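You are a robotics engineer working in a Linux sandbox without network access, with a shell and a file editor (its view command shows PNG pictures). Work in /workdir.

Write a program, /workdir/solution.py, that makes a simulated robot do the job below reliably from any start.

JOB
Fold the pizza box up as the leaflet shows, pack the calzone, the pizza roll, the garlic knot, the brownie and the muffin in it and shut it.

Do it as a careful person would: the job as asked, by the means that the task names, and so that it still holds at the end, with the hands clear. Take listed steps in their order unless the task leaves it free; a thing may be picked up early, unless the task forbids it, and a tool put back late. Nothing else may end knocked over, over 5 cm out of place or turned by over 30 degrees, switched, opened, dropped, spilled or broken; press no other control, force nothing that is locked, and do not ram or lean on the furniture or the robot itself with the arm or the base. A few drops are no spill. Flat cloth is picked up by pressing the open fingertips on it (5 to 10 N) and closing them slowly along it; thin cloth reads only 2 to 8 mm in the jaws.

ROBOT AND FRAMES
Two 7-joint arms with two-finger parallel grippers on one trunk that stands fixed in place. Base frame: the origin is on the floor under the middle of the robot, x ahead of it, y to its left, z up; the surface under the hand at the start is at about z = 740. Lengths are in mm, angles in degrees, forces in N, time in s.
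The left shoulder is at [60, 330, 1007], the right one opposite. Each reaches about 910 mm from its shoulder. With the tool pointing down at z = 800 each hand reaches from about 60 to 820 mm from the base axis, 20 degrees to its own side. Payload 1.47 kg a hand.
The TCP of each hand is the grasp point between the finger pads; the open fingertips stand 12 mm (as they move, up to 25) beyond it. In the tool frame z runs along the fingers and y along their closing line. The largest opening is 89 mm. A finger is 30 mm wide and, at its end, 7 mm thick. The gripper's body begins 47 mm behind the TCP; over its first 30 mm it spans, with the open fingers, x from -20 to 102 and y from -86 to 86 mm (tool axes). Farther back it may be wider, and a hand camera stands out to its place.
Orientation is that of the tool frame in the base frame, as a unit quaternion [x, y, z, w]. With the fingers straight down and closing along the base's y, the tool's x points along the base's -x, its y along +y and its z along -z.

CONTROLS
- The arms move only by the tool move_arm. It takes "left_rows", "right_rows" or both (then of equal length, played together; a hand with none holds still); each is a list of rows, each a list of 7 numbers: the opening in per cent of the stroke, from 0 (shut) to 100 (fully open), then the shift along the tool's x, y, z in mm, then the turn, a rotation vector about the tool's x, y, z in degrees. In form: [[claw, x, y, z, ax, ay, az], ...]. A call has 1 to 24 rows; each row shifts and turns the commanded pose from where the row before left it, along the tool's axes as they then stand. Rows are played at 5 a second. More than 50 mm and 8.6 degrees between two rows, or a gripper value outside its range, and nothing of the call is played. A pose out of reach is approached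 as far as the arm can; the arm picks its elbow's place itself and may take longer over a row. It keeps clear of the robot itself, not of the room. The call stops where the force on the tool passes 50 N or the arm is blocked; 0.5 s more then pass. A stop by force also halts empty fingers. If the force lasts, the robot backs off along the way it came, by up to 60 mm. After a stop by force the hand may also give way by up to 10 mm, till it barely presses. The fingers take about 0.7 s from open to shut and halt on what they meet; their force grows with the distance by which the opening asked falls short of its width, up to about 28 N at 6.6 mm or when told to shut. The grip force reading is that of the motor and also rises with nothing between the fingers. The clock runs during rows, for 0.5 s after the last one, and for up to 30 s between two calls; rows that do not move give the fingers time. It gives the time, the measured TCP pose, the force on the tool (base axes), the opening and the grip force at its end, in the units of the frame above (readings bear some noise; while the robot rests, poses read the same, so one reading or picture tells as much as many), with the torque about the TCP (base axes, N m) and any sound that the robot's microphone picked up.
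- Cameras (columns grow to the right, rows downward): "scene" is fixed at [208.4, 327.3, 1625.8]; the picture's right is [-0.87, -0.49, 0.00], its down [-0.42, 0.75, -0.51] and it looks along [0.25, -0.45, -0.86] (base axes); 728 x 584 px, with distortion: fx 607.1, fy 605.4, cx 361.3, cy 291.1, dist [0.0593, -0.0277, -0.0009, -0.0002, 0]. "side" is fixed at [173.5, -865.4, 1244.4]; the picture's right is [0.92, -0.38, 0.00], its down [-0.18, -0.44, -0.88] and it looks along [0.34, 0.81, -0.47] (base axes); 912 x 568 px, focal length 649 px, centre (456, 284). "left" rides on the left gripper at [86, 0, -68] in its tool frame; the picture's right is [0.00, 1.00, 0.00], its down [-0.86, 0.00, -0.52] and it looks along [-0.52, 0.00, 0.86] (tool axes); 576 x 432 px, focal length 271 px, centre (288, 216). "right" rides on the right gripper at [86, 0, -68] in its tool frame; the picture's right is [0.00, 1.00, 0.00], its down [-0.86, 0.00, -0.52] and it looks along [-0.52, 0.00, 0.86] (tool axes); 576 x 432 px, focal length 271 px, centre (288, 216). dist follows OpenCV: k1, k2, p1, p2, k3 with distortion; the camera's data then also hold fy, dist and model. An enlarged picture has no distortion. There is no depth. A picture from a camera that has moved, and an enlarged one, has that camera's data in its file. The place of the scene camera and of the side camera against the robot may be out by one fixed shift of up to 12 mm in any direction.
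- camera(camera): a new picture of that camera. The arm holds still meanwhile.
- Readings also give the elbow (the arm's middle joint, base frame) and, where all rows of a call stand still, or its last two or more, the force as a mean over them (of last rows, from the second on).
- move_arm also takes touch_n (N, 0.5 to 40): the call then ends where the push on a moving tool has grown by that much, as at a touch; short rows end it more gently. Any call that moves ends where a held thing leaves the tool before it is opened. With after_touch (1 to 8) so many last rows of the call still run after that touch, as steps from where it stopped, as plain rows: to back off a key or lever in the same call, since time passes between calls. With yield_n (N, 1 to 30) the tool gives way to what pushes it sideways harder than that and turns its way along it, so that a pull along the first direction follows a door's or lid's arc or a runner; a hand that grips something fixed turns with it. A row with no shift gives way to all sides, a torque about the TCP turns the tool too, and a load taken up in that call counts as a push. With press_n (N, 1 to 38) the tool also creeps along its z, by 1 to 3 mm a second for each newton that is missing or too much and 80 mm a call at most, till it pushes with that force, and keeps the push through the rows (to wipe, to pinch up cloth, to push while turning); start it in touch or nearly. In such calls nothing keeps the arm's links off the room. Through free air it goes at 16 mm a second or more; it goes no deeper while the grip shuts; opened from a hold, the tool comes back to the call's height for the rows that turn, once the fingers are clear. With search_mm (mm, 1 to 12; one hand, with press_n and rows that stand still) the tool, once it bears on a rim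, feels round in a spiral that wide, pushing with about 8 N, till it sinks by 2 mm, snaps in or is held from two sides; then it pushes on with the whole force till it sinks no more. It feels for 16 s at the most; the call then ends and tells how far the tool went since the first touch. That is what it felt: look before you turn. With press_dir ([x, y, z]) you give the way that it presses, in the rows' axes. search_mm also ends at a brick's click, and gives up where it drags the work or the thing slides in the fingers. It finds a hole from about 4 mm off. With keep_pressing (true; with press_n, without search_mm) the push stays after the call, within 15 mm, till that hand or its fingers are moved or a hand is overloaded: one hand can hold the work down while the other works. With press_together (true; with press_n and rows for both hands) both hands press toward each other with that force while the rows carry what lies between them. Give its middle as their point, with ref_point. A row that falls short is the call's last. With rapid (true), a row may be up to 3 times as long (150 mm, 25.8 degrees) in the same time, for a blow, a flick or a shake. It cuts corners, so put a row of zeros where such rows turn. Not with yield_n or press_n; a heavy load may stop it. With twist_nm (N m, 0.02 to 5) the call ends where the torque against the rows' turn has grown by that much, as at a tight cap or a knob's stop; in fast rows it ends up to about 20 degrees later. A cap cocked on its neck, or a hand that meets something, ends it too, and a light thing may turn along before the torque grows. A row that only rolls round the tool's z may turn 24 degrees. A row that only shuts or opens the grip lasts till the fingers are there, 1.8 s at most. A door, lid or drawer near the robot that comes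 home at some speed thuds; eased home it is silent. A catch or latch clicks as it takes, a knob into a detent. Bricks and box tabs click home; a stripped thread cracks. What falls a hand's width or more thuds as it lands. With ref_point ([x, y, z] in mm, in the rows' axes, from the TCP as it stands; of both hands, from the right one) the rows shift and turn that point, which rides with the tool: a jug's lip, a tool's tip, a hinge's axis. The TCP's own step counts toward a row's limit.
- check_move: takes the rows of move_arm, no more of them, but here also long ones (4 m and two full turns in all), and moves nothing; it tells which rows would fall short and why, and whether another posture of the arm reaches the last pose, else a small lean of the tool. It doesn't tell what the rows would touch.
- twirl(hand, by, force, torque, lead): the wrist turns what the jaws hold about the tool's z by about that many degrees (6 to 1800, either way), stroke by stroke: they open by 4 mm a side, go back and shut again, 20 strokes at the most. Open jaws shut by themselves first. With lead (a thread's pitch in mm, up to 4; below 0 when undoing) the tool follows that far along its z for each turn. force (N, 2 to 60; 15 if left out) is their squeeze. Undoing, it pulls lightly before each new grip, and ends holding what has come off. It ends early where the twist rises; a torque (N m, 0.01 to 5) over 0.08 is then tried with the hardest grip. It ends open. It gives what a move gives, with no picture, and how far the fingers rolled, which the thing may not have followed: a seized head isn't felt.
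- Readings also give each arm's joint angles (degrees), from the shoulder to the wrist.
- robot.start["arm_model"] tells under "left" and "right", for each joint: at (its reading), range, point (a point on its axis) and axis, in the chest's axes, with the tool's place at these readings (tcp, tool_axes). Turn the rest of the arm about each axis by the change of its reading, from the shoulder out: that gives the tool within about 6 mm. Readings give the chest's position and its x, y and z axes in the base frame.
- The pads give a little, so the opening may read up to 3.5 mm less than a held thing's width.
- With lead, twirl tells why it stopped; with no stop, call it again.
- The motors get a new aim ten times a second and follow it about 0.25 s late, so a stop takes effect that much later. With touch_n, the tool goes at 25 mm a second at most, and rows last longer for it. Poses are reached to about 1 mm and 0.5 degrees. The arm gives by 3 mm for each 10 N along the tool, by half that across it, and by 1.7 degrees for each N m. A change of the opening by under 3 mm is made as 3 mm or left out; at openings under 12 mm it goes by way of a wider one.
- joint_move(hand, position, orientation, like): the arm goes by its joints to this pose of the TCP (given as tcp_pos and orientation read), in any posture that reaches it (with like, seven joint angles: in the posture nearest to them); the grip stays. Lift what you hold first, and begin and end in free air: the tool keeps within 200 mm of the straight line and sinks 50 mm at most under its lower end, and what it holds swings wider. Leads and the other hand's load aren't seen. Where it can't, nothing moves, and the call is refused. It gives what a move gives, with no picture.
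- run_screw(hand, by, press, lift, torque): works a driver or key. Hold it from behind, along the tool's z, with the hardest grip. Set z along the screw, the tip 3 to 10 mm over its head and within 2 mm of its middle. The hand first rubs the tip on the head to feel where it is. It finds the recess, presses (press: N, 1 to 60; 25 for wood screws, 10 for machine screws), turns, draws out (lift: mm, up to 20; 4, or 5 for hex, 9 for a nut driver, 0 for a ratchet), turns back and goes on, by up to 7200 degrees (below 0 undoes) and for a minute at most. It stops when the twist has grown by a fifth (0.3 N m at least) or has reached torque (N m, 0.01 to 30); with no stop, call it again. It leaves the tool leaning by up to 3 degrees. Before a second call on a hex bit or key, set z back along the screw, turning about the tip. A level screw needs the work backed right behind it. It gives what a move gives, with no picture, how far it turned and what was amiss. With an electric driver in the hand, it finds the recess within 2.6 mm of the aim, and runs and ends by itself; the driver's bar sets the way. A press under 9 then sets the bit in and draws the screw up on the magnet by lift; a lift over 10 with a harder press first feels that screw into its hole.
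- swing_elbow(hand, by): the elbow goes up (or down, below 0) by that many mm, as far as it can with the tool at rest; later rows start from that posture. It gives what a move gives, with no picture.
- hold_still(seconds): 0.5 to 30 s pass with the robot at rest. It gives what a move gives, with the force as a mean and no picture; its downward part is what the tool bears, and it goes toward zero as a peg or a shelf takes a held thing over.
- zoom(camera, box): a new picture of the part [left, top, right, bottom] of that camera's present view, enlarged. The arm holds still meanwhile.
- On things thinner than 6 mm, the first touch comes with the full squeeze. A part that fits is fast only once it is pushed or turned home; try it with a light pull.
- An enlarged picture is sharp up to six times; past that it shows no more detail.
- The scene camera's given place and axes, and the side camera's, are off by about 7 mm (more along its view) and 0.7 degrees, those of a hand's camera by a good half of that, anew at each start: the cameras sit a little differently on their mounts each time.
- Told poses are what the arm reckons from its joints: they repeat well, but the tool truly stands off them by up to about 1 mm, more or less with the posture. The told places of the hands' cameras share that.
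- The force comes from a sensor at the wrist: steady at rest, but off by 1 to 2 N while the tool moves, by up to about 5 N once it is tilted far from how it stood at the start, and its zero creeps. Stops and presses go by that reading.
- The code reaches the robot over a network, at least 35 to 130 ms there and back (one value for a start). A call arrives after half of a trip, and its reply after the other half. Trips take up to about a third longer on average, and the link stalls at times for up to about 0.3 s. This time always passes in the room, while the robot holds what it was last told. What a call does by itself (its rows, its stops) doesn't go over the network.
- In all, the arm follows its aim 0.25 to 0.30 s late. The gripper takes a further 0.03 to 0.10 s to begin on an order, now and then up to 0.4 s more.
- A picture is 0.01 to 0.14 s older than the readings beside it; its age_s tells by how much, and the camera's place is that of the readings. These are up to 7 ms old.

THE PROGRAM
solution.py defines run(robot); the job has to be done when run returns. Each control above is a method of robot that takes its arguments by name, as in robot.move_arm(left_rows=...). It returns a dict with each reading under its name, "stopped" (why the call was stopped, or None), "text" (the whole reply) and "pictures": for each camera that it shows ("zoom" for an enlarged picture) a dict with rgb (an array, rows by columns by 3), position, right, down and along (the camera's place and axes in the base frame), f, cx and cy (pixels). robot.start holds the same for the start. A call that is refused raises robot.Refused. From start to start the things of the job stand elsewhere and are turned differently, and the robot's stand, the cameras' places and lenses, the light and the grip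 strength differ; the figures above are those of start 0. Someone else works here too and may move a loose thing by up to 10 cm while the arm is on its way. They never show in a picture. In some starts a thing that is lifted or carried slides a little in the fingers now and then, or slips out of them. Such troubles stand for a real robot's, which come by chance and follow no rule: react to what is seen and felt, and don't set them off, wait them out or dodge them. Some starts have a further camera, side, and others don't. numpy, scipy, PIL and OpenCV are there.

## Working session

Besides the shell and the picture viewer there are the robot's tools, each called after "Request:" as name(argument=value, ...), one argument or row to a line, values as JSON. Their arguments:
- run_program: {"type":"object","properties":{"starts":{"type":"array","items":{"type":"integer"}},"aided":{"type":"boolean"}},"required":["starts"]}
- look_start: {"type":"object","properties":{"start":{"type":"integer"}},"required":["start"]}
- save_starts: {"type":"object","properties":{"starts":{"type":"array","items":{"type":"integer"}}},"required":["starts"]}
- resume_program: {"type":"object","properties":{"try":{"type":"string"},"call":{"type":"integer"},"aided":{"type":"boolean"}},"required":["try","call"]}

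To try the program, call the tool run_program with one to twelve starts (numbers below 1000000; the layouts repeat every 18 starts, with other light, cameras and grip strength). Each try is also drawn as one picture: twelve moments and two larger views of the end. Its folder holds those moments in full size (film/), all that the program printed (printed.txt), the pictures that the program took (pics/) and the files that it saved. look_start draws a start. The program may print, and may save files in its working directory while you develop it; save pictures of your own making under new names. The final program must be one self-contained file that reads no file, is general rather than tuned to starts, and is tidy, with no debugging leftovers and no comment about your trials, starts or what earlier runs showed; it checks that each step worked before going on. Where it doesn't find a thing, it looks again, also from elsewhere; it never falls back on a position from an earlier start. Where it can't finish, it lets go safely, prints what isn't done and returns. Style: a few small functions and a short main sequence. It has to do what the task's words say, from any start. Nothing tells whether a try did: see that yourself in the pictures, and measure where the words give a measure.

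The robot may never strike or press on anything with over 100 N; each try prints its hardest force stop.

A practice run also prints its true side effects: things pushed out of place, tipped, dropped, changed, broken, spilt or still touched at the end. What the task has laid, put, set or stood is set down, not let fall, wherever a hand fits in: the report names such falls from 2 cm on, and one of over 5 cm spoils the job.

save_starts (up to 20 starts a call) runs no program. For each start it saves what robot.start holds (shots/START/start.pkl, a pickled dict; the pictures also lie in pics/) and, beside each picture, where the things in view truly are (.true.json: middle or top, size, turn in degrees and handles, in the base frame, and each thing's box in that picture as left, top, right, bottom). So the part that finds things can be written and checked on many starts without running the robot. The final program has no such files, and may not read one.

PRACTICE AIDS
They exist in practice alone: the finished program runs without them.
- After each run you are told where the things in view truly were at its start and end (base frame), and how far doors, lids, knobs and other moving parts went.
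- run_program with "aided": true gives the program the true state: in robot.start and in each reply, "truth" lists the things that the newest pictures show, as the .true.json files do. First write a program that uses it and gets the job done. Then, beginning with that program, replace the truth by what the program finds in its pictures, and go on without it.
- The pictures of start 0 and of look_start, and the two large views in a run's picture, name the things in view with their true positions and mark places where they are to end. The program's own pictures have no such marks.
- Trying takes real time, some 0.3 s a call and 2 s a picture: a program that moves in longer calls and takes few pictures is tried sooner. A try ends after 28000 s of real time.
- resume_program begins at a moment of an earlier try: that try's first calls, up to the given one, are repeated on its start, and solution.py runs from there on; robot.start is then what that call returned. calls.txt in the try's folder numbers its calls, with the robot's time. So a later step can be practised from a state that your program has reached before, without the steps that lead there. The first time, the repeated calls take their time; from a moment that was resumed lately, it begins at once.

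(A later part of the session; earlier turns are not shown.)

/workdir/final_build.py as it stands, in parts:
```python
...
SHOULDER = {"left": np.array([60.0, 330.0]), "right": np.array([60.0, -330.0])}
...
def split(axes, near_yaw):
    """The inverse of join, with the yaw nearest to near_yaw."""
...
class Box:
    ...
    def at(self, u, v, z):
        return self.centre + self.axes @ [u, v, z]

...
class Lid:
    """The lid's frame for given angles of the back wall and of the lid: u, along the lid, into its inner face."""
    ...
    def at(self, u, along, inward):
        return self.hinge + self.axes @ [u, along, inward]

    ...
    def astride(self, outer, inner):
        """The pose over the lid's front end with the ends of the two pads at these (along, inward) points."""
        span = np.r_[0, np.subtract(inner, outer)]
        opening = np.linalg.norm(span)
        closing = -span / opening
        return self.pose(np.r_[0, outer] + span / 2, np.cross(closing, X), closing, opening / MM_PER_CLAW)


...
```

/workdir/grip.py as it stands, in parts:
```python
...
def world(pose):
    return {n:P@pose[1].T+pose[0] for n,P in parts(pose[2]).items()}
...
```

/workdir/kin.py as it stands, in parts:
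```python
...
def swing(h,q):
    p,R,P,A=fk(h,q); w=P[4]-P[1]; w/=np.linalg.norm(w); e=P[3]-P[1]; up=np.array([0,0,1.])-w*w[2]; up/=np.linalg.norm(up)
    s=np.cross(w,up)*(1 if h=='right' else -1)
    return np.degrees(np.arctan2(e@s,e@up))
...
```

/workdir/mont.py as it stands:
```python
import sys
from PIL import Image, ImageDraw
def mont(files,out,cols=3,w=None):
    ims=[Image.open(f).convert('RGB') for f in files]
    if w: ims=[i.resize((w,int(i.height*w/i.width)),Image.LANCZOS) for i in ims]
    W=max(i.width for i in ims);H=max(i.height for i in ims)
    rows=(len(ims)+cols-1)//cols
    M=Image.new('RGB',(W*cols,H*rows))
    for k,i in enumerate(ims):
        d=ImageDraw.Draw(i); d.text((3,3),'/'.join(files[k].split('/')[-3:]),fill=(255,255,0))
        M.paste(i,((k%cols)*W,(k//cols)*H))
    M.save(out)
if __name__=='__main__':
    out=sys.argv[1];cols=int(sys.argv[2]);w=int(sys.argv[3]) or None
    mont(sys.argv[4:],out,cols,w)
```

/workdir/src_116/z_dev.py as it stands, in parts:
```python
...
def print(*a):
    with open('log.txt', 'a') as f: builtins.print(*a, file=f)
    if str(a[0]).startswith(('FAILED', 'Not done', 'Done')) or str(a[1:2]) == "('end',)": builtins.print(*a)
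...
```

View /workdir/v/a.png

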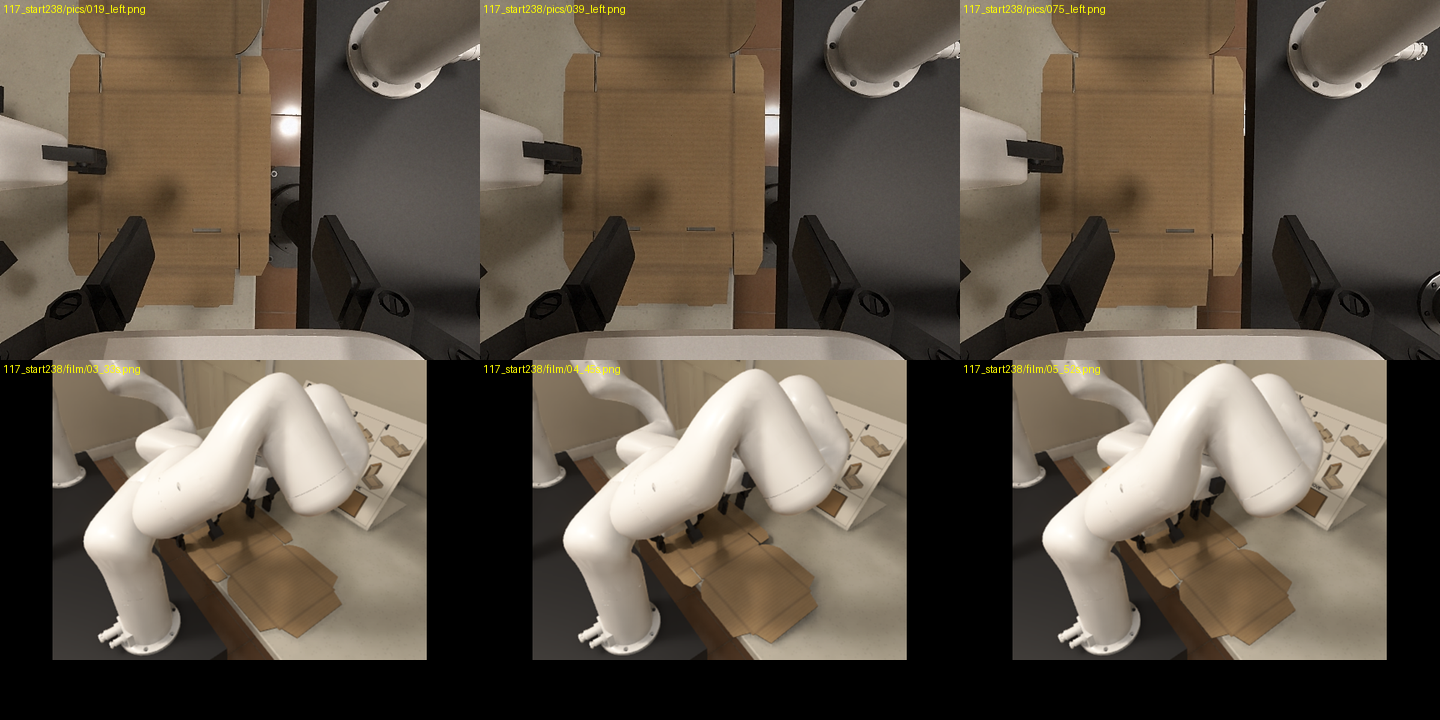

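```bash
cd /workdir && cat > solution.py <<'EOF'
import numpy as np
def run(robot):
    s = robot.start
    print({k: s[k] for k in s if 'gripper' in k or 'tcp' in k or 'force' in k or 'orient' in k or 'joint' in k or 'elbow' in k})
    print(s['text'][:900])
    for cam in ('left', 'right', 'side', 'scene'):
        try: r = robot.camera(camera=cam)
        except Exception as e: continue
        if cam in ('side', 'scene'):
            p = r['pictures'][cam]; H, W = p['rgb'].shape[:2]; d = np.array([410, -220, 820.]) - p['position']; z = d @ np.array(p['along'])
            c = np.array([p['cx'] + p['f'] * (d @ np.array(p['right'])) / z, p['cy'] + p['f'] * (d @ np.array(p['down'])) / z])
            w = 500 * p['f'] / np.linalg.norm(d) / 2; h = w * H / W
            robot.zoom(camera=cam, box=[int(c[0] - w), int(c[1] - h), int(c[0] + w), int(c[1] + h)])
EOF
```

```text
(no output)
```

Request:
resume_program(
  try="117_start231",
  call=275,
  aided=true,
)

```text
start 231: the program ran to its end; ended at 540 s after 6 calls; force stops 0; side effects: pizza box front is still touched; pizza box inner is still touched; pizza box flap is still touched; picture: runs/118_start231/film.png
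truly, at the start (base frame, mm): pizza box middle [364.0, -138.0, 741.0], turned 165.0 degrees; calzone middle [302.0, 192.0, 764.0], turned -85.0 degrees; pizza box inside top [363.0, -140.0, 743.0], turned 165.0 degrees; pizza roll middle [403.0, 204.0, 763.0], turned -85.0 degrees; garlic knot middle [505.0, 212.0, 763.0], turned -85.0 degrees; brownie middle [359.0, 128.0, 763.0], turned -85.0 degrees; muffin middle [460.0, 136.0, 766.0], turned -85.0 degrees; pizza box left side middle [471.0, -166.0, 741.0], turned to 0.0 degrees (shut 90.0, open 0.0); pizza box left front ear middle [501.0, -52.0, 741.0], turned to -0.0 degrees (shut 90.0, open 0.0); pizza box front wall middle [393.0, -26.0, 741.0], turned to -0.0 degrees (shut 90.0, open 0.0); pizza box wall top middle [400.0, -2.0, 741.0], turned to -0.0 degrees (shut 90.0, open 0.0); pizza box left back ear middle [441.0, -277.0, 741.0], turned to 0.0 degrees (shut 90.0, open 0.0); pizza box inner wall middle [406.0, 22.0, 741.0], turned to 0.0 degrees (shut 90.0, open 0.0); pizza box back wall middle [335.0, -250.0, 741.0], turned to -0.0 degrees (shut 90.0, open 0.0); pizza box right side middle [257.0, -110.0, 741.0], turned to 0.0 degrees (shut 90.0, open 0.0); bread board middle [406.0, 168.0, 746.0], turned -85.0 degrees
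truly, at the end (base frame, mm): pizza box middle [416.0, -74.0, 741.0], turned 177.0 degrees; calzone middle [416.0, -73.0, 755.0], turned 176.0 degrees; pizza box inside top [416.0, -76.0, 743.0], turned 177.0 degrees; pizza roll middle [375.0, -121.0, 754.0], turned -102.0 degrees; garlic knot middle [453.0, -121.0, 754.0], turned -107.0 degrees; brownie middle [378.0, -26.0, 754.0], turned -93.0 degrees; muffin middle [457.0, -31.0, 757.0], turned -105.0 degrees; pizza box inner wall middle [421.0, 14.0, 765.0], turned to 103.7 degrees (shut 90.0, open 0.0); pizza box front wall middle [421.0, 20.0, 763.0], turned to 90.0 degrees (shut 90.0, open 0.0); pizza box wall top middle [421.0, 17.0, 785.0], turned to 76.7 degrees (shut 90.0, open 0.0); pizza box lid flap middle [400.0, -370.0, 802.0], turned to 127.5 degrees (shut 90.0, open 0.0); pizza box right front ear middle [359.0, 20.0, 764.0], turned to 89.6 degrees (shut 90.0, open 0.0); pizza box left front ear middle [484.0, 14.0, 764.0], turned to 89.6 degrees (shut 90.0, open 0.0); pizza box lid middle [404.0, -296.0, 772.0], turned to -3.3 degrees (shut 90.0, open 0.0); pizza box right side middle [327.0, -69.0, 763.0], turned to 88.6 degrees (shut 90.0, open 0.0); pizza box left side middle [506.0, -79.0, 763.0], turned to 88.6 degrees (shut 90.0, open 0.0)
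truly, parts that move: pizza box left side turns from 90 (shut) to 0 (open) degrees: 0 at the start, 0 to 135.9 on the way, 88.6 at the end; pizza box left front ear turns from 90 (shut) to 0 (open) degrees: -0 at the start, -3.1 to 158.1 on the way, 89.6 at the end; pizza box front wall turns from 90 (shut) to 0 (open) degrees: -0 at the start, -0.3 to 90.7 on the way, 90 at the end; pizza box wall top turns from 90 (shut) to 0 (open) degrees: -0 at the start, -0 to 81.1 on the way, 76.7 at the end; pizza box left back ear turns from 90 (shut) to 0 (open) degrees: 0 at the start, -3.1 to 158.2 on the way, 89.9 at the end; pizza box inner wall turns from 90 (shut) to 0 (open) degrees: 0 at the start, -5.4 to 128 on the way, 103.7 at the end; pizza box back wall turns from 90 (shut) to 0 (open) degrees: -0 at the start, -0.2 to 26.7 on the way, 26.7 at the end; pizza box right side turns from 90 (shut) to 0 (open) degrees: 0 at the start, 0 to 137.9 on the way, 88.6 at the end
{'left_tcp_pos': [419.2, 17.2, 773.0], 'left_orientation': [1.0, -0.027, 0.004, -0.003], 'left_ft_force': [0.9, 2.8, -0.2], 'left_gripper_width': 9.2, 'left_gripper_force': 27.6, 'left_joint angles': [46.2, 19.9, -5.0, 127.2, 2.3, 32.9, 36.5], 'left_elbow': [166.1, 226.0, 1264.8], 'right_tcp_pos': [401.2, -357.9, 854.4], 'right_orientation': [0.854, -0.023, 0.015, -0.519], 'right_ft_force': [1.9, -2.4, 2.7], 'right_gripper_width': 80.5, 'right_gripper_force': 2.1, 'right_joint angles': [-118.0, 86.3, 81.8, 137.3, -29.9, 66.3, 2.8], 'right_elbow': [-32.0, -613.2, 1018.9], "right joints allow a turn about the tool's z of": [230.0, -190.0]}
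clock: 539.5
left_tcp_pos: [419.2, 17.2, 773.0]
left_orientation: [1.0, -0.027, 0.004, -0.003]
left_ft_force: [0.9, 2.8, -0.2]
left_ft_torque: [0.08, -0.05, -0.06]
left_gripper_width: 9.2
left_gripper_force: 27.6
left_joint angles: [46.2, 19.9, -5.0, 127.2, 2.3, 32.9, 36.5]
left_elbow: [166.1, 226.0, 1264.8]
right_tcp_pos: [401.2, -357.9, 854.4]
right_orientation: [0.854, -0.023, 0.015, -0.519]
right_ft_force: [1.9, -2.4, 2.7]
right_ft_torque: [-0.5, 0.13, 0.2]
right_gripper_width: 80.5
right_gripper_force: 2.1
right_joint angles: [-118.0, 86.3, 81.8, 137.3, -29.9, 66.3, 2.8]
right_elbow: [-32.0, -613.2, 1018.9]
right joints allow a turn about the tool's z of: [230.0, -190.0]
chest position: [0.0, 0.0, 1007.1]
chest axes: [[1.0, 0.0, 0.0], [0.0, 1.0, 0.0], [0.0, 0.0, 1.0]]
```

```bash
cd /workdir && ls runs/118_start231/pics | tail -12; python3 mont.py v/a.png 3 520 $(ls runs/118_start231/pics/*.png | tail -6)
```

```text
321_left.json
321_left.png
322_right.json
322_right.png
323_side.json
323_side.png
324_zoom.json
324_zoom.png
325_scene.json
325_scene.png
326_zoom.json
326_zoom.png
```

View /workdir/v/a.png

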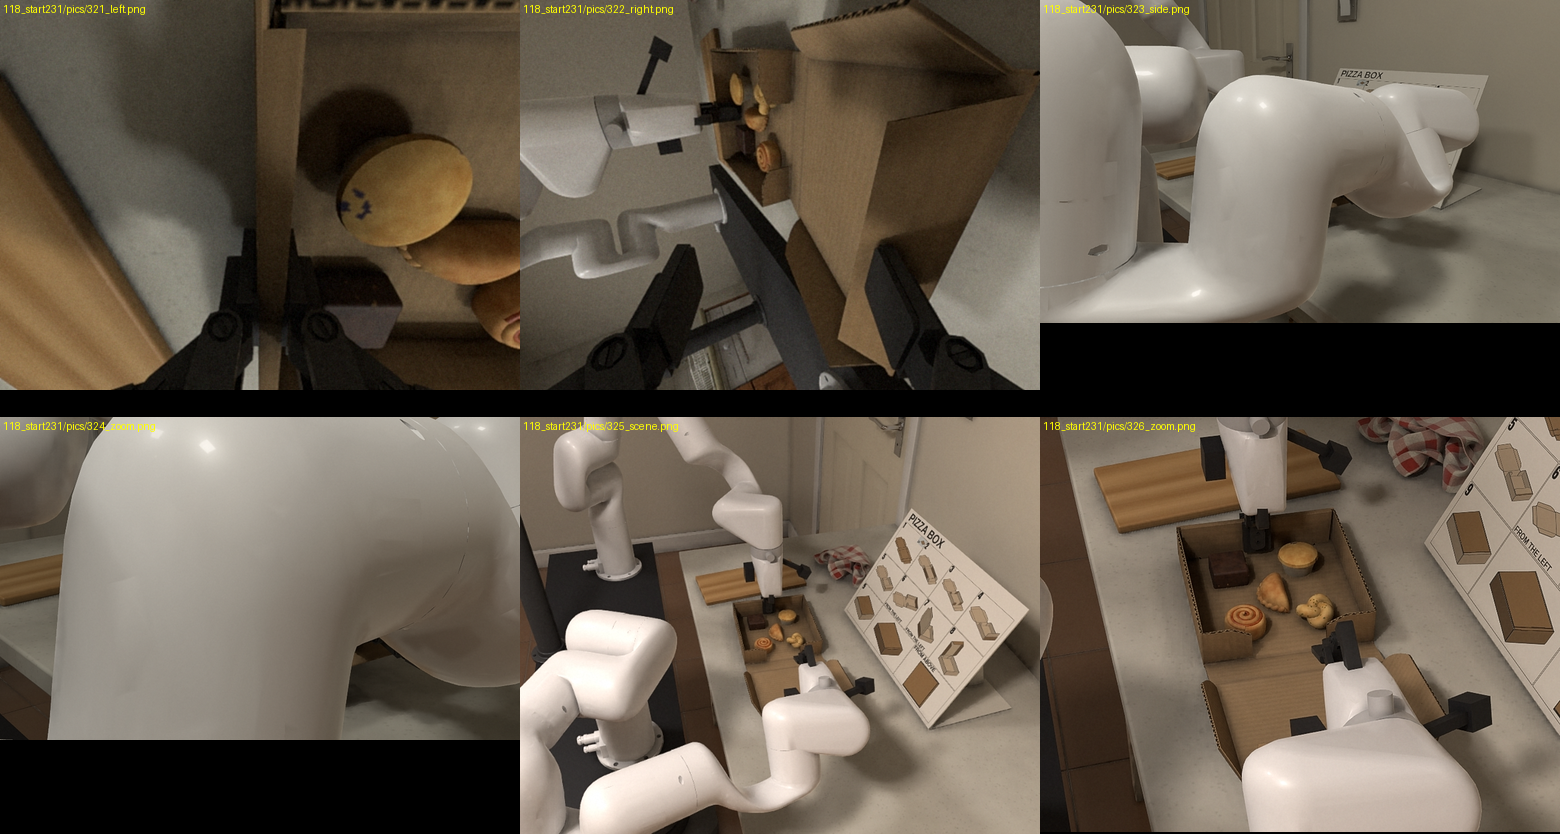

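Request:
resume_program(
  try="117_start231",
  call=274,
  aided=true,
)

```text
start 231: the program ran to its end; ended at 539 s after 6 calls; force stops 0; side effects: pizza box front is still touched; pizza box inner is still touched; picture: runs/119_start231/film.png
truly, at the start (base frame, mm): pizza box middle [364.0, -138.0, 741.0], turned 165.0 degrees; calzone middle [302.0, 192.0, 764.0], turned -85.0 degrees; pizza box inside top [363.0, -140.0, 743.0], turned 165.0 degrees; pizza roll middle [403.0, 204.0, 763.0], turned -85.0 degrees; garlic knot middle [505.0, 212.0, 763.0], turned -85.0 degrees; brownie middle [359.0, 128.0, 763.0], turned -85.0 degrees; muffin middle [460.0, 136.0, 766.0], turned -85.0 degrees; pizza box left side middle [471.0, -166.0, 741.0], turned to 0.0 degrees (shut 90.0, open 0.0); pizza box left front ear middle [501.0, -52.0, 741.0], turned to -0.0 degrees (shut 90.0, open 0.0); pizza box front wall middle [393.0, -26.0, 741.0], turned to -0.0 degrees (shut 90.0, open 0.0); pizza box wall top middle [400.0, -2.0, 741.0], turned to -0.0 degrees (shut 90.0, open 0.0); pizza box left back ear middle [441.0, -277.0, 741.0], turned to 0.0 degrees (shut 90.0, open 0.0); pizza box inner wall middle [406.0, 22.0, 741.0], turned to 0.0 degrees (shut 90.0, open 0.0); pizza box back wall middle [335.0, -250.0, 741.0], turned to -0.0 degrees (shut 90.0, open 0.0); pizza box right side middle [257.0, -110.0, 741.0], turned to 0.0 degrees (shut 90.0, open 0.0); bread board middle [406.0, 168.0, 746.0], turned -85.0 degrees
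truly, at the end (base frame, mm): pizza box middle [416.0, -76.0, 742.0], turned 177.0 degrees; calzone middle [416.0, -75.0, 755.0], turned 176.0 degrees; pizza box inside top [416.0, -77.0, 743.0], turned 177.0 degrees; pizza roll middle [374.0, -123.0, 754.0], turned -102.0 degrees; garlic knot middle [453.0, -123.0, 755.0], turned -107.0 degrees; brownie middle [378.0, -28.0, 754.0], turned -93.0 degrees; muffin middle [456.0, -33.0, 757.0], turned -105.0 degrees; pizza box inner wall middle [421.0, 12.0, 765.0], turned to 103.7 degrees (shut 90.0, open 0.0); pizza box front wall middle [421.0, 18.0, 763.0], turned to 89.8 degrees (shut 90.0, open 0.0); pizza box wall top middle [421.0, 15.0, 785.0], turned to 76.8 degrees (shut 90.0, open 0.0); pizza box right front ear middle [358.0, 18.0, 764.0], turned to 89.6 degrees (shut 90.0, open 0.0); pizza box left front ear middle [483.0, 12.0, 764.0], turned to 89.6 degrees (shut 90.0, open 0.0); pizza box lid flap middle [399.0, -386.0, 815.0], turned to 64.7 degrees (shut 90.0, open 0.0); pizza box right side middle [326.0, -71.0, 763.0], turned to 88.6 degrees (shut 90.0, open 0.0); pizza box left side middle [505.0, -81.0, 763.0], turned to 88.6 degrees (shut 90.0, open 0.0); bread board middle [406.0, 168.0, 746.0], turned -85.0 degrees
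truly, parts that move: pizza box left side turns from 90 (shut) to 0 (open) degrees: 0 at the start, 0 to 135.9 on the way, 88.6 at the end; pizza box left front ear turns from 90 (shut) to 0 (open) degrees: -0 at the start, -3.1 to 158.1 on the way, 89.6 at the end; pizza box front wall turns from 90 (shut) to 0 (open) degrees: -0 at the start, -0.3 to 90.7 on the way, 89.8 at the end; pizza box wall top turns from 90 (shut) to 0 (open) degrees: -0 at the start, -0 to 81.1 on the way, 76.8 at the end; pizza box left back ear turns from 90 (shut) to 0 (open) degrees: 0 at the start, -3.1 to 158.2 on the way, 89.9 at the end; pizza box inner wall turns from 90 (shut) to 0 (open) degrees: 0 at the start, -5.4 to 128 on the way, 103.7 at the end; pizza box back wall turns from 90 (shut) to 0 (open) degrees: -0 at the start, -0.2 to 26.7 on the way, 26.7 at the end; pizza box right side turns from 90 (shut) to 0 (open) degrees: 0 at the start, 0 to 137.9 on the way, 88.6 at the end
{'left_tcp_pos': [418.9, 15.3, 773.1], 'left_orientation': [1.0, -0.027, 0.004, -0.001], 'left_ft_force': [0.1, -0.3, -0.7], 'left_gripper_width': 9.2, 'left_gripper_force': 27.6, 'left_joint angles': [46.2, 19.9, -4.8, 127.2, 2.5, 32.8, 36.5], 'left_elbow': [166.1, 225.0, 1264.8], 'right_tcp_pos': [397.1, -422.7, 888.0], 'right_orientation': [0.853, -0.022, 0.014, -0.521], 'right_ft_force': [1.8, 1.8, 1.1], 'right_gripper_width': 79.6, 'right_gripper_force': 0.1, 'right_joint angles': [-119.7, 85.2, 87.1, 128.1, -24.7, 77.7, 0.4], 'right_elbow': [-39.0, -610.2, 1028.9], "right joints allow a turn about the tool's z of": [230.0, -190.0]}
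clock: 538.1
left_tcp_pos: [418.9, 15.3, 773.1]
left_orientation: [1.0, -0.027, 0.004, -0.001]
left_ft_force: [0.1, -0.3, -0.7]
left_ft_torque: [0.02, -0.07, -0.03]
left_gripper_width: 9.2
left_gripper_force: 27.6
left_joint angles: [46.2, 19.9, -4.8, 127.2, 2.5, 32.8, 36.5]
left_elbow: [166.1, 225.0, 1264.8]
right_tcp_pos: [397.1, -422.7, 888.0]
right_orientation: [0.853, -0.022, 0.014, -0.521]
right_ft_force: [1.8, 1.8, 1.1]
right_ft_torque: [-0.29, 0.14, 0.19]
right_gripper_width: 79.6
right_gripper_force: 0.1
right_joint angles: [-119.7, 85.2, 87.1, 128.1, -24.7, 77.7, 0.4]
right_elbow: [-39.0, -610.2, 1028.9]
right joints allow a turn about the tool's z of: [230.0, -190.0]
chest position: [0.0, 0.0, 1007.1]
chest axes: [[1.0, 0.0, 0.0], [0.0, 1.0, 0.0], [0.0, 0.0, 1.0]]
```

```bash
cd /workdir && python3 mont.py v/a.png 3 520 runs/119_start231/pics/*_right.png runs/119_start231/pics/32[45]_*.png 2>&1 | tail -1; ls runs/119_start231/pics/*.png | tail -7; python3 mont.py v/a.png 3 520 $(ls runs/119_start231/pics/*.png | tail -5 | grep -E "right|zoom") runs/117_start231/film/08_288s.png runs/117_start231/film/09_379s.png runs/117_start231/film/10_472s.png; sed -n '140,185p' runs/117_start231/calls.txt | tr '\n' ';'
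```

```text
runs/119_start231/pics/320_left.png
runs/119_start231/pics/321_right.png
runs/119_start231/pics/322_side.png
runs/119_start231/pics/323_zoom.png
runs/119_start231/pics/324_scene.png
runs/119_start231/pics/325_zoom.png
140 265.8 s move_arm;141 266.9 s move_arm;142 271.9 s move_arm;143 274.5 s move_arm;144 275.9 s move_arm;145 277.1 s move_arm;146 278.6 s move_arm;147 283.2 s move_arm;148 288.2 s move_arm;149 294.8 s hold_still;150 297.7 s move_arm;151 298.7 s move_arm;152 300.1 s move_arm;153 302.7 s move_arm;154 303.5 s move_arm;155 304.9 s move_arm;156 306.2 s move_arm;157 308.1 s move_arm;158 312.8 s move_arm;159 319.4 s hold_still;160 322.4 s move_arm;161 323.3 s move_arm;162 324.7 s move_arm;163 327.5 s move_arm;164 328.8 s move_arm;165 330.1 s move_arm;166 334.1 s move_arm;167 338.6 s hold_still;168 340.8 s move_arm;169 341.8 s move_arm;170 342.8 s move_arm;171 343.8 s move_arm;172 346.2 s move_arm;173 346.2 s camera;174 351.4 s move_arm;175 353.5 s joint_move;176 353.6 s camera;177 359.6 s move_arm;178 359.7 s camera;179 363.0 s move_arm;180 364.2 s move_arm;181 365.2 s hold_still;182 366.3 s hold_still;183 367.3 s hold_still;184 372.7 s move_arm;185 375.5 s move_arm;
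```

View /workdir/v/a.png

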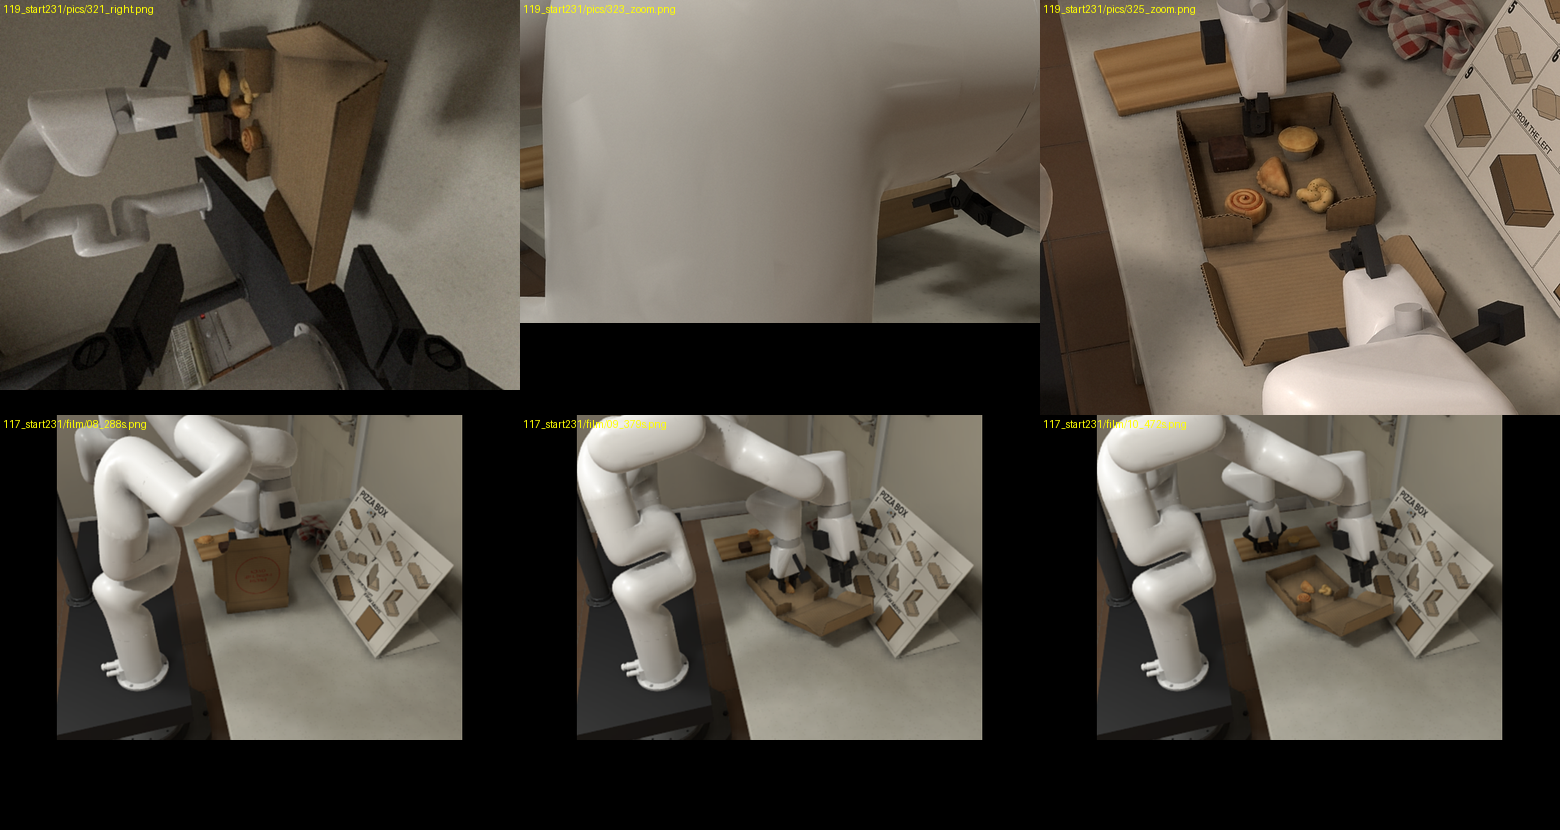

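Request:
resume_program(
  try="117_start231",
  call=272,
  aided=true,
)

```text
start 231: the program ran to its end; ended at 534 s after 6 calls; force stops 0; side effects: pizza box front is still touched; pizza box inner is still touched; picture: runs/120_start231/film.png
truly, at the start (base frame, mm): pizza box middle [364.0, -138.0, 741.0], turned 165.0 degrees; calzone middle [302.0, 192.0, 764.0], turned -85.0 degrees; pizza box inside top [363.0, -140.0, 743.0], turned 165.0 degrees; pizza roll middle [403.0, 204.0, 763.0], turned -85.0 degrees; garlic knot middle [505.0, 212.0, 763.0], turned -85.0 degrees; brownie middle [359.0, 128.0, 763.0], turned -85.0 degrees; muffin middle [460.0, 136.0, 766.0], turned -85.0 degrees; pizza box left side middle [471.0, -166.0, 741.0], turned to 0.0 degrees (shut 90.0, open 0.0); pizza box left front ear middle [501.0, -52.0, 741.0], turned to -0.0 degrees (shut 90.0, open 0.0); pizza box front wall middle [393.0, -26.0, 741.0], turned to -0.0 degrees (shut 90.0, open 0.0); pizza box wall top middle [400.0, -2.0, 741.0], turned to -0.0 degrees (shut 90.0, open 0.0); pizza box left back ear middle [441.0, -277.0, 741.0], turned to 0.0 degrees (shut 90.0, open 0.0); pizza box inner wall middle [406.0, 22.0, 741.0], turned to 0.0 degrees (shut 90.0, open 0.0); pizza box back wall middle [335.0, -250.0, 741.0], turned to -0.0 degrees (shut 90.0, open 0.0); pizza box right side middle [257.0, -110.0, 741.0], turned to 0.0 degrees (shut 90.0, open 0.0); bread board middle [406.0, 168.0, 746.0], turned -85.0 degrees
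truly, at the end (base frame, mm): pizza box middle [416.0, -76.0, 742.0], turned 177.0 degrees; calzone middle [417.0, -75.0, 755.0], turned 177.0 degrees; pizza box inside top [416.0, -77.0, 743.0], turned 177.0 degrees; pizza roll middle [375.0, -123.0, 754.0], turned -102.0 degrees; garlic knot middle [454.0, -123.0, 755.0], turned -107.0 degrees; brownie middle [378.0, -28.0, 754.0], turned -93.0 degrees; muffin middle [457.0, -33.0, 757.0], turned -104.0 degrees; pizza box inner wall middle [421.0, 12.0, 765.0], turned to 103.7 degrees (shut 90.0, open 0.0); pizza box front wall middle [421.0, 18.0, 763.0], turned to 89.9 degrees (shut 90.0, open 0.0); pizza box wall top middle [421.0, 15.0, 786.0], turned to 76.8 degrees (shut 90.0, open 0.0); pizza box right front ear middle [359.0, 18.0, 764.0], turned to 89.6 degrees (shut 90.0, open 0.0); pizza box left front ear middle [483.0, 12.0, 764.0], turned to 89.6 degrees (shut 90.0, open 0.0); pizza box right side middle [327.0, -71.0, 764.0], turned to 88.6 degrees (shut 90.0, open 0.0); pizza box left side middle [506.0, -80.0, 763.0], turned to 88.6 degrees (shut 90.0, open 0.0); pizza box lid flap middle [403.0, -367.0, 855.0], turned to 68.1 degrees (shut 90.0, open 0.0); bread board middle [406.0, 168.0, 746.0], turned -85.0 degrees
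truly, parts that move: pizza box left side turns from 90 (shut) to 0 (open) degrees: 0 at the start, 0 to 135.9 on the way, 88.6 at the end; pizza box left front ear turns from 90 (shut) to 0 (open) degrees: -0 at the start, -3.1 to 158.1 on the way, 89.6 at the end; pizza box front wall turns from 90 (shut) to 0 (open) degrees: -0 at the start, -0.3 to 90.7 on the way, 89.9 at the end; pizza box wall top turns from 90 (shut) to 0 (open) degrees: -0 at the start, -0 to 81.1 on the way, 76.8 at the end; pizza box left back ear turns from 90 (shut) to 0 (open) degrees: 0 at the start, -3.1 to 158.2 on the way, 89.9 at the end; pizza box inner wall turns from 90 (shut) to 0 (open) degrees: 0 at the start, -5.4 to 128 on the way, 103.7 at the end; pizza box back wall turns from 90 (shut) to 0 (open) degrees: -0 at the start, -0.2 to 26.7 on the way, 26.7 at the end; pizza box right side turns from 90 (shut) to 0 (open) degrees: 0 at the start, 0 to 137.9 on the way, 88.6 at the end
{'left_tcp_pos': [419.0, 15.4, 773.2], 'left_orientation': [1.0, -0.024, 0.002, -0.002], 'left_ft_force': [1.1, -0.2, -0.4], 'left_gripper_width': 9.2, 'left_gripper_force': 27.6, 'left_joint angles': [46.2, 20.0, -4.8, 127.0, 2.5, 33.0, 36.7], 'left_elbow': [167.1, 225.0, 1263.8], 'right_tcp_pos': [507.2, -338.5, 963.5], 'right_orientation': [0.981, 0.137, 0.022, 0.139], 'right_ft_force': [-0.6, 0.1, -0.2], 'right_gripper_width': 26.9, 'right_gripper_force': 0.1, 'right_joint angles': [-61.4, -15.1, 63.4, 126.7, -2.4, 55.8, -13.1], 'right_elbow': [76.0, -260.2, 1295.9], "left joints allow a turn about the tool's z of": [250.0, -180.0]}
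clock: 534.0
left_tcp_pos: [419.0, 15.4, 773.2]
left_orientation: [1.0, -0.024, 0.002, -0.002]
left_ft_force: [1.1, -0.2, -0.4]
left_ft_torque: [0.04, -0.1, 0.11]
left_gripper_width: 9.2
left_gripper_force: 27.6
left_joint angles: [46.2, 20.0, -4.8, 127.0, 2.5, 33.0, 36.7]
left_elbow: [167.1, 225.0, 1263.8]
right_tcp_pos: [507.2, -338.5, 963.5]
right_orientation: [0.981, 0.137, 0.022, 0.139]
right_ft_force: [-0.6, 0.1, -0.2]
right_ft_torque: [0.01, -0.1, 0.01]
right_gripper_width: 26.9
right_gripper_force: 0.1
right_joint angles: [-61.4, -15.1, 63.4, 126.7, -2.4, 55.8, -13.1]
right_elbow: [76.0, -260.2, 1295.9]
left joints allow a turn about the tool's z of: [250.0, -180.0]
chest position: [-0.1, 0.0, 1007.1]
chest axes: [[1.0, 0.0, 0.0001], [0.0, 1.0, 0.0], [-0.0001, 0.0, 1.0]]
```

```bash
cd /workdir; cat kin.py; cat clear.py | head -70; cat grip.py | head -40
```

```text
import pickle,numpy as np,sys
from scipy.spatial.transform import Rotation as Rot
from scipy.optimize import least_squares
np.set_printoptions(precision=0,suppress=True,linewidth=200)
M=pickle.load(open('/workdir/shots/16/start.pkl','rb'))['arm_model']
def fk(h,q):
    m=M[h]; R=np.eye(3); t=np.array([0,0,1007.]); P=[];A=[]
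    for p,a,q0,qi in zip(m['point'],m['axis'],m['at'],q):
        p=np.array(p);a=np.array(a); P.append(R@p+t); A.append(R@a)
        r=Rot.from_rotvec(a*(qi-q0),degrees=True).as_matrix(); t=t+R@(p-r@p); R=R@r
    return R@np.array(m['tcp'])+t, R@np.array(m['tool_axes']).T, P, A
def chain(h,q):
    p,R,P,A=fk(h,q)
    a5=A[4]*np.sign(A[4]@(P[4]-P[3]))
    return np.array([P[1],P[2],P[3],P[4]-a5*342.5,P[4],P[6]-R[:,2]*97,P[6],p-R[:,2]*60])
def dense(c): return np.concatenate([np.linspace(a,b,12) for a,b in zip(c,c[1:])])
def gap(ql,qr,skip=True):
    a=dense(chain('left',ql));b=dense(chain('right',qr)); D=np.linalg.norm(a[:,None]-b[None],axis=2)
    if skip: D[60:,60:]=999
    i,j=np.unravel_index(D.argmin(),D.shape); return round(D.min()),int(i//12),int(j//12)
def swing(h,q):
    p,R,P,A=fk(h,q); w=P[4]-P[1]; w/=np.linalg.norm(w); e=P[3]-P[1]; up=np.array([0,0,1.])-w*w[2]; up/=np.linalg.norm(up)
    s=np.cross(w,up)*(1 if h=='right' else -1)
    return np.degrees(np.arctan2(e@s,e@up))
def ik(h,p,R,q0,sw=None):
    def f(q):
        a,b,_,_=fk(h,q)
        return np.r_[a-p,Rot.from_matrix(R.T@b).as_rotvec(degrees=True)*5,(swing(h,q)-sw)*0.5 if sw is not None else 0,(q-q0)*0.002]
    r=least_squares(f,q0); return r.x,np.linalg.norm(r.fun[:6])
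def margin(h,q):
    r=np.array(M[h]['range']); m=np.minimum(q-r[:,0],r[:,1]-q); return round(m.min()),int(m.argmin()+1)
if __name__=='__main__':
    L=[82.7,56.0,-30.8,66.7,27.8,64.3,141.5]
    for R in ([18.4,21.9,1.7,124.3,-0.9,33.8,111.0],[-38.6,43.2,61.9,120.5,-52.3,49.6,145.5],[-46.2,59.0,74.4,118.7,-67.4,63.2,153.0],[-48.9,71.1,81.6,118.0,-76.6,74.1,156.1]):
        print(gap(L,R),swing('right',R),fk('right',R)[0],swing('left',L))
    print(chain('left',L),chain('right',R))
"""clearance of the hands to the leaflet along the planned paths (mock robot)"""
import sys,importlib,numpy as np,grip,inspect
S=importlib.import_module(sys.argv[1] if len(sys.argv)>1 else 'solution')
from scipy.spatial.transform import Rotation
np.set_printoptions(precision=0,suppress=True,linewidth=200)
LEAVES=[(725,-210,-99),(735,-210,-107),(730,-200,-88),(750,-210,-80)]
def extra():
    a=np.radians(np.arange(0,360,20))
    return np.array([[48*np.cos(t),48*np.sin(t),z] for t in a for z in range(-330,-190,20)])
def clear(pose,leaf):
    A=S.rot(S.Z,leaf[2]+90); o=np.array([leaf[0],leaf[1],740.])+A@[-96.5,0,0]
    B=np.column_stack([A@[0,1,0],A@[0.5,0,0.866],A@[-0.866,0,0.5]])
    r=[]
    W=grip.world(pose); W['wrist']=extra()@pose[1].T+pose[0]
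    for n,P in W.items():
        Q=(P-o)@B
        d=np.column_stack([np.maximum(abs(Q[:,0])-210,0),np.maximum(abs(Q[:,1]-153)-153,0)])
        e=np.linalg.norm(d,axis=1)
        r.append((int(np.where(e>0,np.hypot(e,np.maximum(Q[:,2],0)),Q[:,2]).min()),n))
    return min(r)
class Mock(S.Arms):
    def __init__(s):
        s.clicks=0; s.aim={'left':(np.array([430,100,950.]),S.join([0,0,90]),100),'right':(np.array([430,-300,900.]),S.join([0,0,-90]),100)}
        s.now={'left_joint angles':[0]*7}; s.w=4
    def call(s,name,**k): return {}
    def pose(s,h): return s.aim[h][:2]
    def force(s,h): return np.zeros(3)
    def width(s,h): return 9
    def pinch(s,h,what,*p,step=12,within=0): s.work(h,*p,step=step)
    def touch(s,h,by,n=2): s.move({h:[s.shifted(h,by)]}); return False
    def swing_elbow(s,*a): pass
    def jump(s,h,p,a): s.move({h:[(np.array(p,float),a,s.aim[h][2])]})
    def move(s,ways,step=30,turn=8,**o):
        ends=s.row_ends(ways,20,8)
        for h,ps in ends.items():
            s.aim[h]=ps[-1]
            if h=='right':
                c=[min(clear(p,l) for p in ps[1:] or ps) for l in LEAVES]
                if min(c)[0]<int(sys.argv[2] if len(sys.argv)>2 else 35):
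                    f=[f for f in inspect.stack() if f.function not in('move','work','travel','pinch','hover','both','jump','rise','touch')][0]
                    print(f.function,f.lineno,c,'end',clear(ps[-1],LEAVES[0]),ps[-1][0])
class Eye:
    def find_box(s,*a): pass
a=Mock(); e=Eye(); e.box=S.Box(S.HOME,S.HOME_YAW)
b=e.box
a.aim['right']=S.Edge(b,'right',S.X).pose(89,7,0,finger=0)
a.move({'right':[S.Edge(b,'right',S.X).pose(94,10,100,1.5)]})
for out in (S.X,-S.X): S.fold_ear(a,S.Edge(b,'right',out),-1)
S.step_aside(a,b,'right')
a.aim['right']=S.tip_pose(b.at(0,-170,100),b.axes@S.rot(S.X,5)@S.join([0,0,-90]),0)
for st in (S.raise_back_wall,S.fold_far_wing,S.fold_near_wing,S.fold_flap,S.tuck_flap,S.guide_wings): st(a,e)
import numpy as np, itertools
def boxpts(x,y,z,d=6):
    ax=[np.linspace(a,b,max(2,int(abs(b-a)/d)+1)) for a,b in (x,y,z)]
    P=np.array(list(itertools.product(*ax))); m=np.zeros(len(P),bool)
    for i,(a,b) in enumerate((x,y,z)): m|=np.isclose(P[:,i],a)|np.isclose(P[:,i],b)
    return P[m]
def parts(claw):
    w=claw*.887/2; t=np.interp(claw,[0,12,25,50,75,100],[24.4,25.1,25,23.5,19.5,12.2]); k=50+36*claw/100
    out={}
    for s,n in ((1,'+'),(-1,'-')):
        f=np.array([1,s,1])
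        out['pad'+n]=boxpts((-15,15),(w,w+6),(t-40,t),3)*f
        out['back'+n]=boxpts((-8,8),(w+6,w+13),(t-40,t-9),3)*f
        out['link'+n]=np.concatenate([boxpts((-15,15),(y-14,y),(z,z+1)) for y,z in zip(np.linspace(w+16,k,7),np.linspace(t-38,t-57,7))]+[boxpts((-15,15),(30,k),(t-75,t-57))])*f
    out['body']=boxpts((-35,28),(-52,52),(-200,-47),10)
    out['box']=boxpts((-52,-30),(-20,20),(-140,-80),10)
    out['cam']=np.r_[boxpts((78,110),(-25,25),(-98,-60),10),boxpts((28,78),(-10,10),(-120,-95),10)]
    return out
def world(pose):
    return {n:P@pose[1].T+pose[0] for n,P in parts(pose[2]).items()}
def lowest(pose,box,where):
    r=[]
    for n,P in world(pose).items():
        Q=(P-box.centre)@box.axes; m=where(Q)
        if m.any(): r.append((round(Q[m,2].min()),n))
    return min(r) if r else None
def apart(a,b):
    from scipy.spatial import cKDTree
    A,B=world(a),world(b); r=[]
    for m,Q in B.items():
        T=cKDTree(Q)
        for n,P in A.items(): r.append((round(T.query(P)[0].min()),n,m))
    return min(r)
```

```bash
cd /workdir && cat > jp.py <<'EOF'
"""path of the joint move before the tuck"""
import numpy as np, kin, grip, final_116 as S
from scipy.spatial import cKDTree
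box=S.FOR_SHUTTING
def lidpts(back):
    L=S.Lid(box,back)
    P=[L.at(u,a,0) for u in np.linspace(-84,84,18) for a in np.linspace(0,178,18)]
    P+=[L.at(u,178+r*np.cos(1.2),r*np.sin(1.2)) for u in np.linspace(-78,78,18) for r in np.linspace(0,33,5)]
    P+=[L.at(s*(84+r*.5),a,r*.87) for s in(-1,1) for a in np.linspace(10,170,18) for r in np.linspace(0,33,5)]
    return np.array(P)
T=cKDTree(np.r_[lidpts(26),lidpts(32)])
def show(q0,q1,claw=30):
    out=[]
    for s in np.linspace(0,1,13):
        p,R,_,_=kin.fk('right',q0+(q1-q0)*s)
        W=grip.world((p,R,claw)); c=min((int(T.query(P)[0].min()),n) for n,P in W.items())
        out.append((c,p.round().astype(int).tolist()))
    return out
q0=np.array([-61.4, -15.1, 63.4, 126.7, -2.4, 55.8, -13.1])
lid=S.Lid(box,27)
if __name__=='__main__':
    g=lid.astride((250,-25),(250,55)); q1,e=kin.ik('right',g[0],g[1],np.array([-119.7, 85.2, 87.1, 128.1, -24.7, 77.7, 0.4]))
    print(g[0],q1,e)
    for o in show(q0,q1): print(o)
EOF
python3 jp.py; grep -h "elbow" runs/10[1-6]_*/log.txt | head -20
```

```text
[ 396. -436.  895.] [-120.   85.   88.  126.  -24.   80.   -0.] 5.011567625592894e-06
((50, 'pad-'), [508, -338, 964])
((12, 'pad-'), [495, -358, 929])
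((1, 'back-'), [480, -372, 900])
((0, 'back-'), [464, -381, 877])
((0, 'back-'), [450, -387, 860])
((0, 'link-'), [437, -390, 849])
((0, 'back-'), [427, -391, 844])
((1, 'back-'), [419, -393, 843])
((0, 'pad-'), [413, -396, 848])
((4, 'pad-'), [409, -402, 855])
((12, 'pad-'), [405, -410, 866])
((27, 'pad-'), [401, -422, 880])
((49, 'pad-'), [396, -436, 895])
   elbow [101.2, -462.0, 1269.9]
   elbow [222.9, -554.0, 1115.0] [-63.7, 72.8, 115.7, 130.5, -59.7, 95.0, 76.0]
   elbow [100.1, -463.9, 1270.1]
   elbow [222.9, -555.1, 1115.1] [-63.9, 72.9, 115.8, 130.6, -59.6, 94.9, 75.7]
   elbow [99.1, -463.0, 1270.9]
   elbow [219.9, -554.0, 1120.0] [-64.4, 71.8, 115.8, 131.1, -59.0, 94.2, 75.4]
   elbow [102.0, -465.0, 1268.8]
   elbow [212.9, -554.1, 1130.1] [-65.7, 69.6, 115.4, 131.0, -57.5, 92.2, 74.3]
   elbow [101.8, -462.9, 1270.0]
   elbow [224.0, -554.1, 1115.9] [-63.7, 72.7, 115.7, 130.7, -59.7, 95.0, 75.9]
   elbow [101.0, -461.8, 1270.9]
   elbow [224.0, -553.0, 1118.1] [-63.6, 72.2, 115.6, 130.6, -59.6, 95.0, 75.9]
```

```bash
cd /workdir && cat > t.py <<'EOF'
from jp import *
def like(p,axes):
    reach=np.asarray(p)[:2]-S.SHOULDER['right']; az=np.degrees(np.arctan2(reach[1],reach[0])); yaw=S.split(axes,-120)[2]
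    return np.clip([az-66,59,74,118,-67,63,az-yaw-137],-170,170)
def nearest(p,R,l):
    best=None
    q=np.array([-119.7, 85.2, 87.1, 128.1, -24.7, 77.7, 0.4])
    for sw in range(20,140,5):
        x,e=kin.ik('right',p,R,q,sw)
        if e<1 and (best is None or np.linalg.norm(x-l)<best[0]): best=(np.linalg.norm(x-l),x,sw)
    return best
g=lid.astride((250,-25),(250,55))
print('now',nearest(g[0],g[1],like(*g[:2])), kin.swing('right',np.array([-119.7, 85.2, 87.1, 128.1, -24.7, 77.7, 0.4])))
p0,R0,_,_=kin.fk('right',q0)
for up0,up1 in ((0,150),(100,100),(100,150),(130,130),(150,150)):
    qa,e=kin.ik('right',p0+[0,0,up0],R0,q0)
    b=nearest(g[0]+[0,0,up1],g[1],like(*g[:2]))
    o=show(qa,b[1]); print(up0,up1,qa,b,min(o)); 
    qf=nearest(g[0],g[1],like(*g[:2]))[1]
    print('    second jump',min(show(b[1],qf,30)),min(show(b[1],qf,90)))
EOF
python3 t.py
```

```text
now (np.float64(71.42470196437283), array([-120.,   90.,   89.,  125.,  -28.,   82.,    4.]), 90) 84.48797523601158
0 150 [-61. -15.  63. 127.  -2.  56. -13.] (np.float64(79.76486908074699), array([-114.,   91.,  110.,  119.,  -19.,   91.,   19.]), 100) ((0, 'link+'), [459, -323, 886])
    second jump ((49, 'pad-'), [396, -436, 895]) ((63, 'pad-'), [396, -436, 895])
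100 100 [-59. -19.  57. 114.   1.  72. -19.] (np.float64(76.791728409713), array([-118.,   90.,  103.,  122.,  -21.,   88.,   13.]), 95) ((1, 'pad-'), [432, -376, 903])
    second jump ((49, 'pad-'), [396, -436, 895]) ((63, 'pad-'), [396, -436, 895])
100 150 [-59. -19.  57. 114.   1.  72. -19.] (np.float64(79.76486908074699), array([-114.,   91.,  110.,  119.,  -19.,   91.,   19.]), 100) ((1, 'pad+'), [449, -350, 922])
    second jump ((49, 'pad-'), [396, -436, 895]) ((63, 'pad-'), [396, -436, 895])
130 130 [-59. -19.  56. 109.   1.  76. -20.] (np.float64(78.57038680375814), array([-115.,   92.,  107.,  120.,  -21.,   90.,   18.]), 100) ((14, 'pad+'), [441, -370, 927])
    second jump ((49, 'pad-'), [396, -436, 895]) ((63, 'pad-'), [396, -436, 895])
150 150 [-60. -19.  56. 105.   0.  80. -20.] (np.float64(79.76486908074699), array([-114.,   91.,  110.,  119.,  -19.,   91.,   19.]), 100) ((24, 'pad+'), [456, -371, 940])
    second jump ((49, 'pad-'), [396, -436, 895]) ((63, 'pad-'), [396, -436, 895])
```

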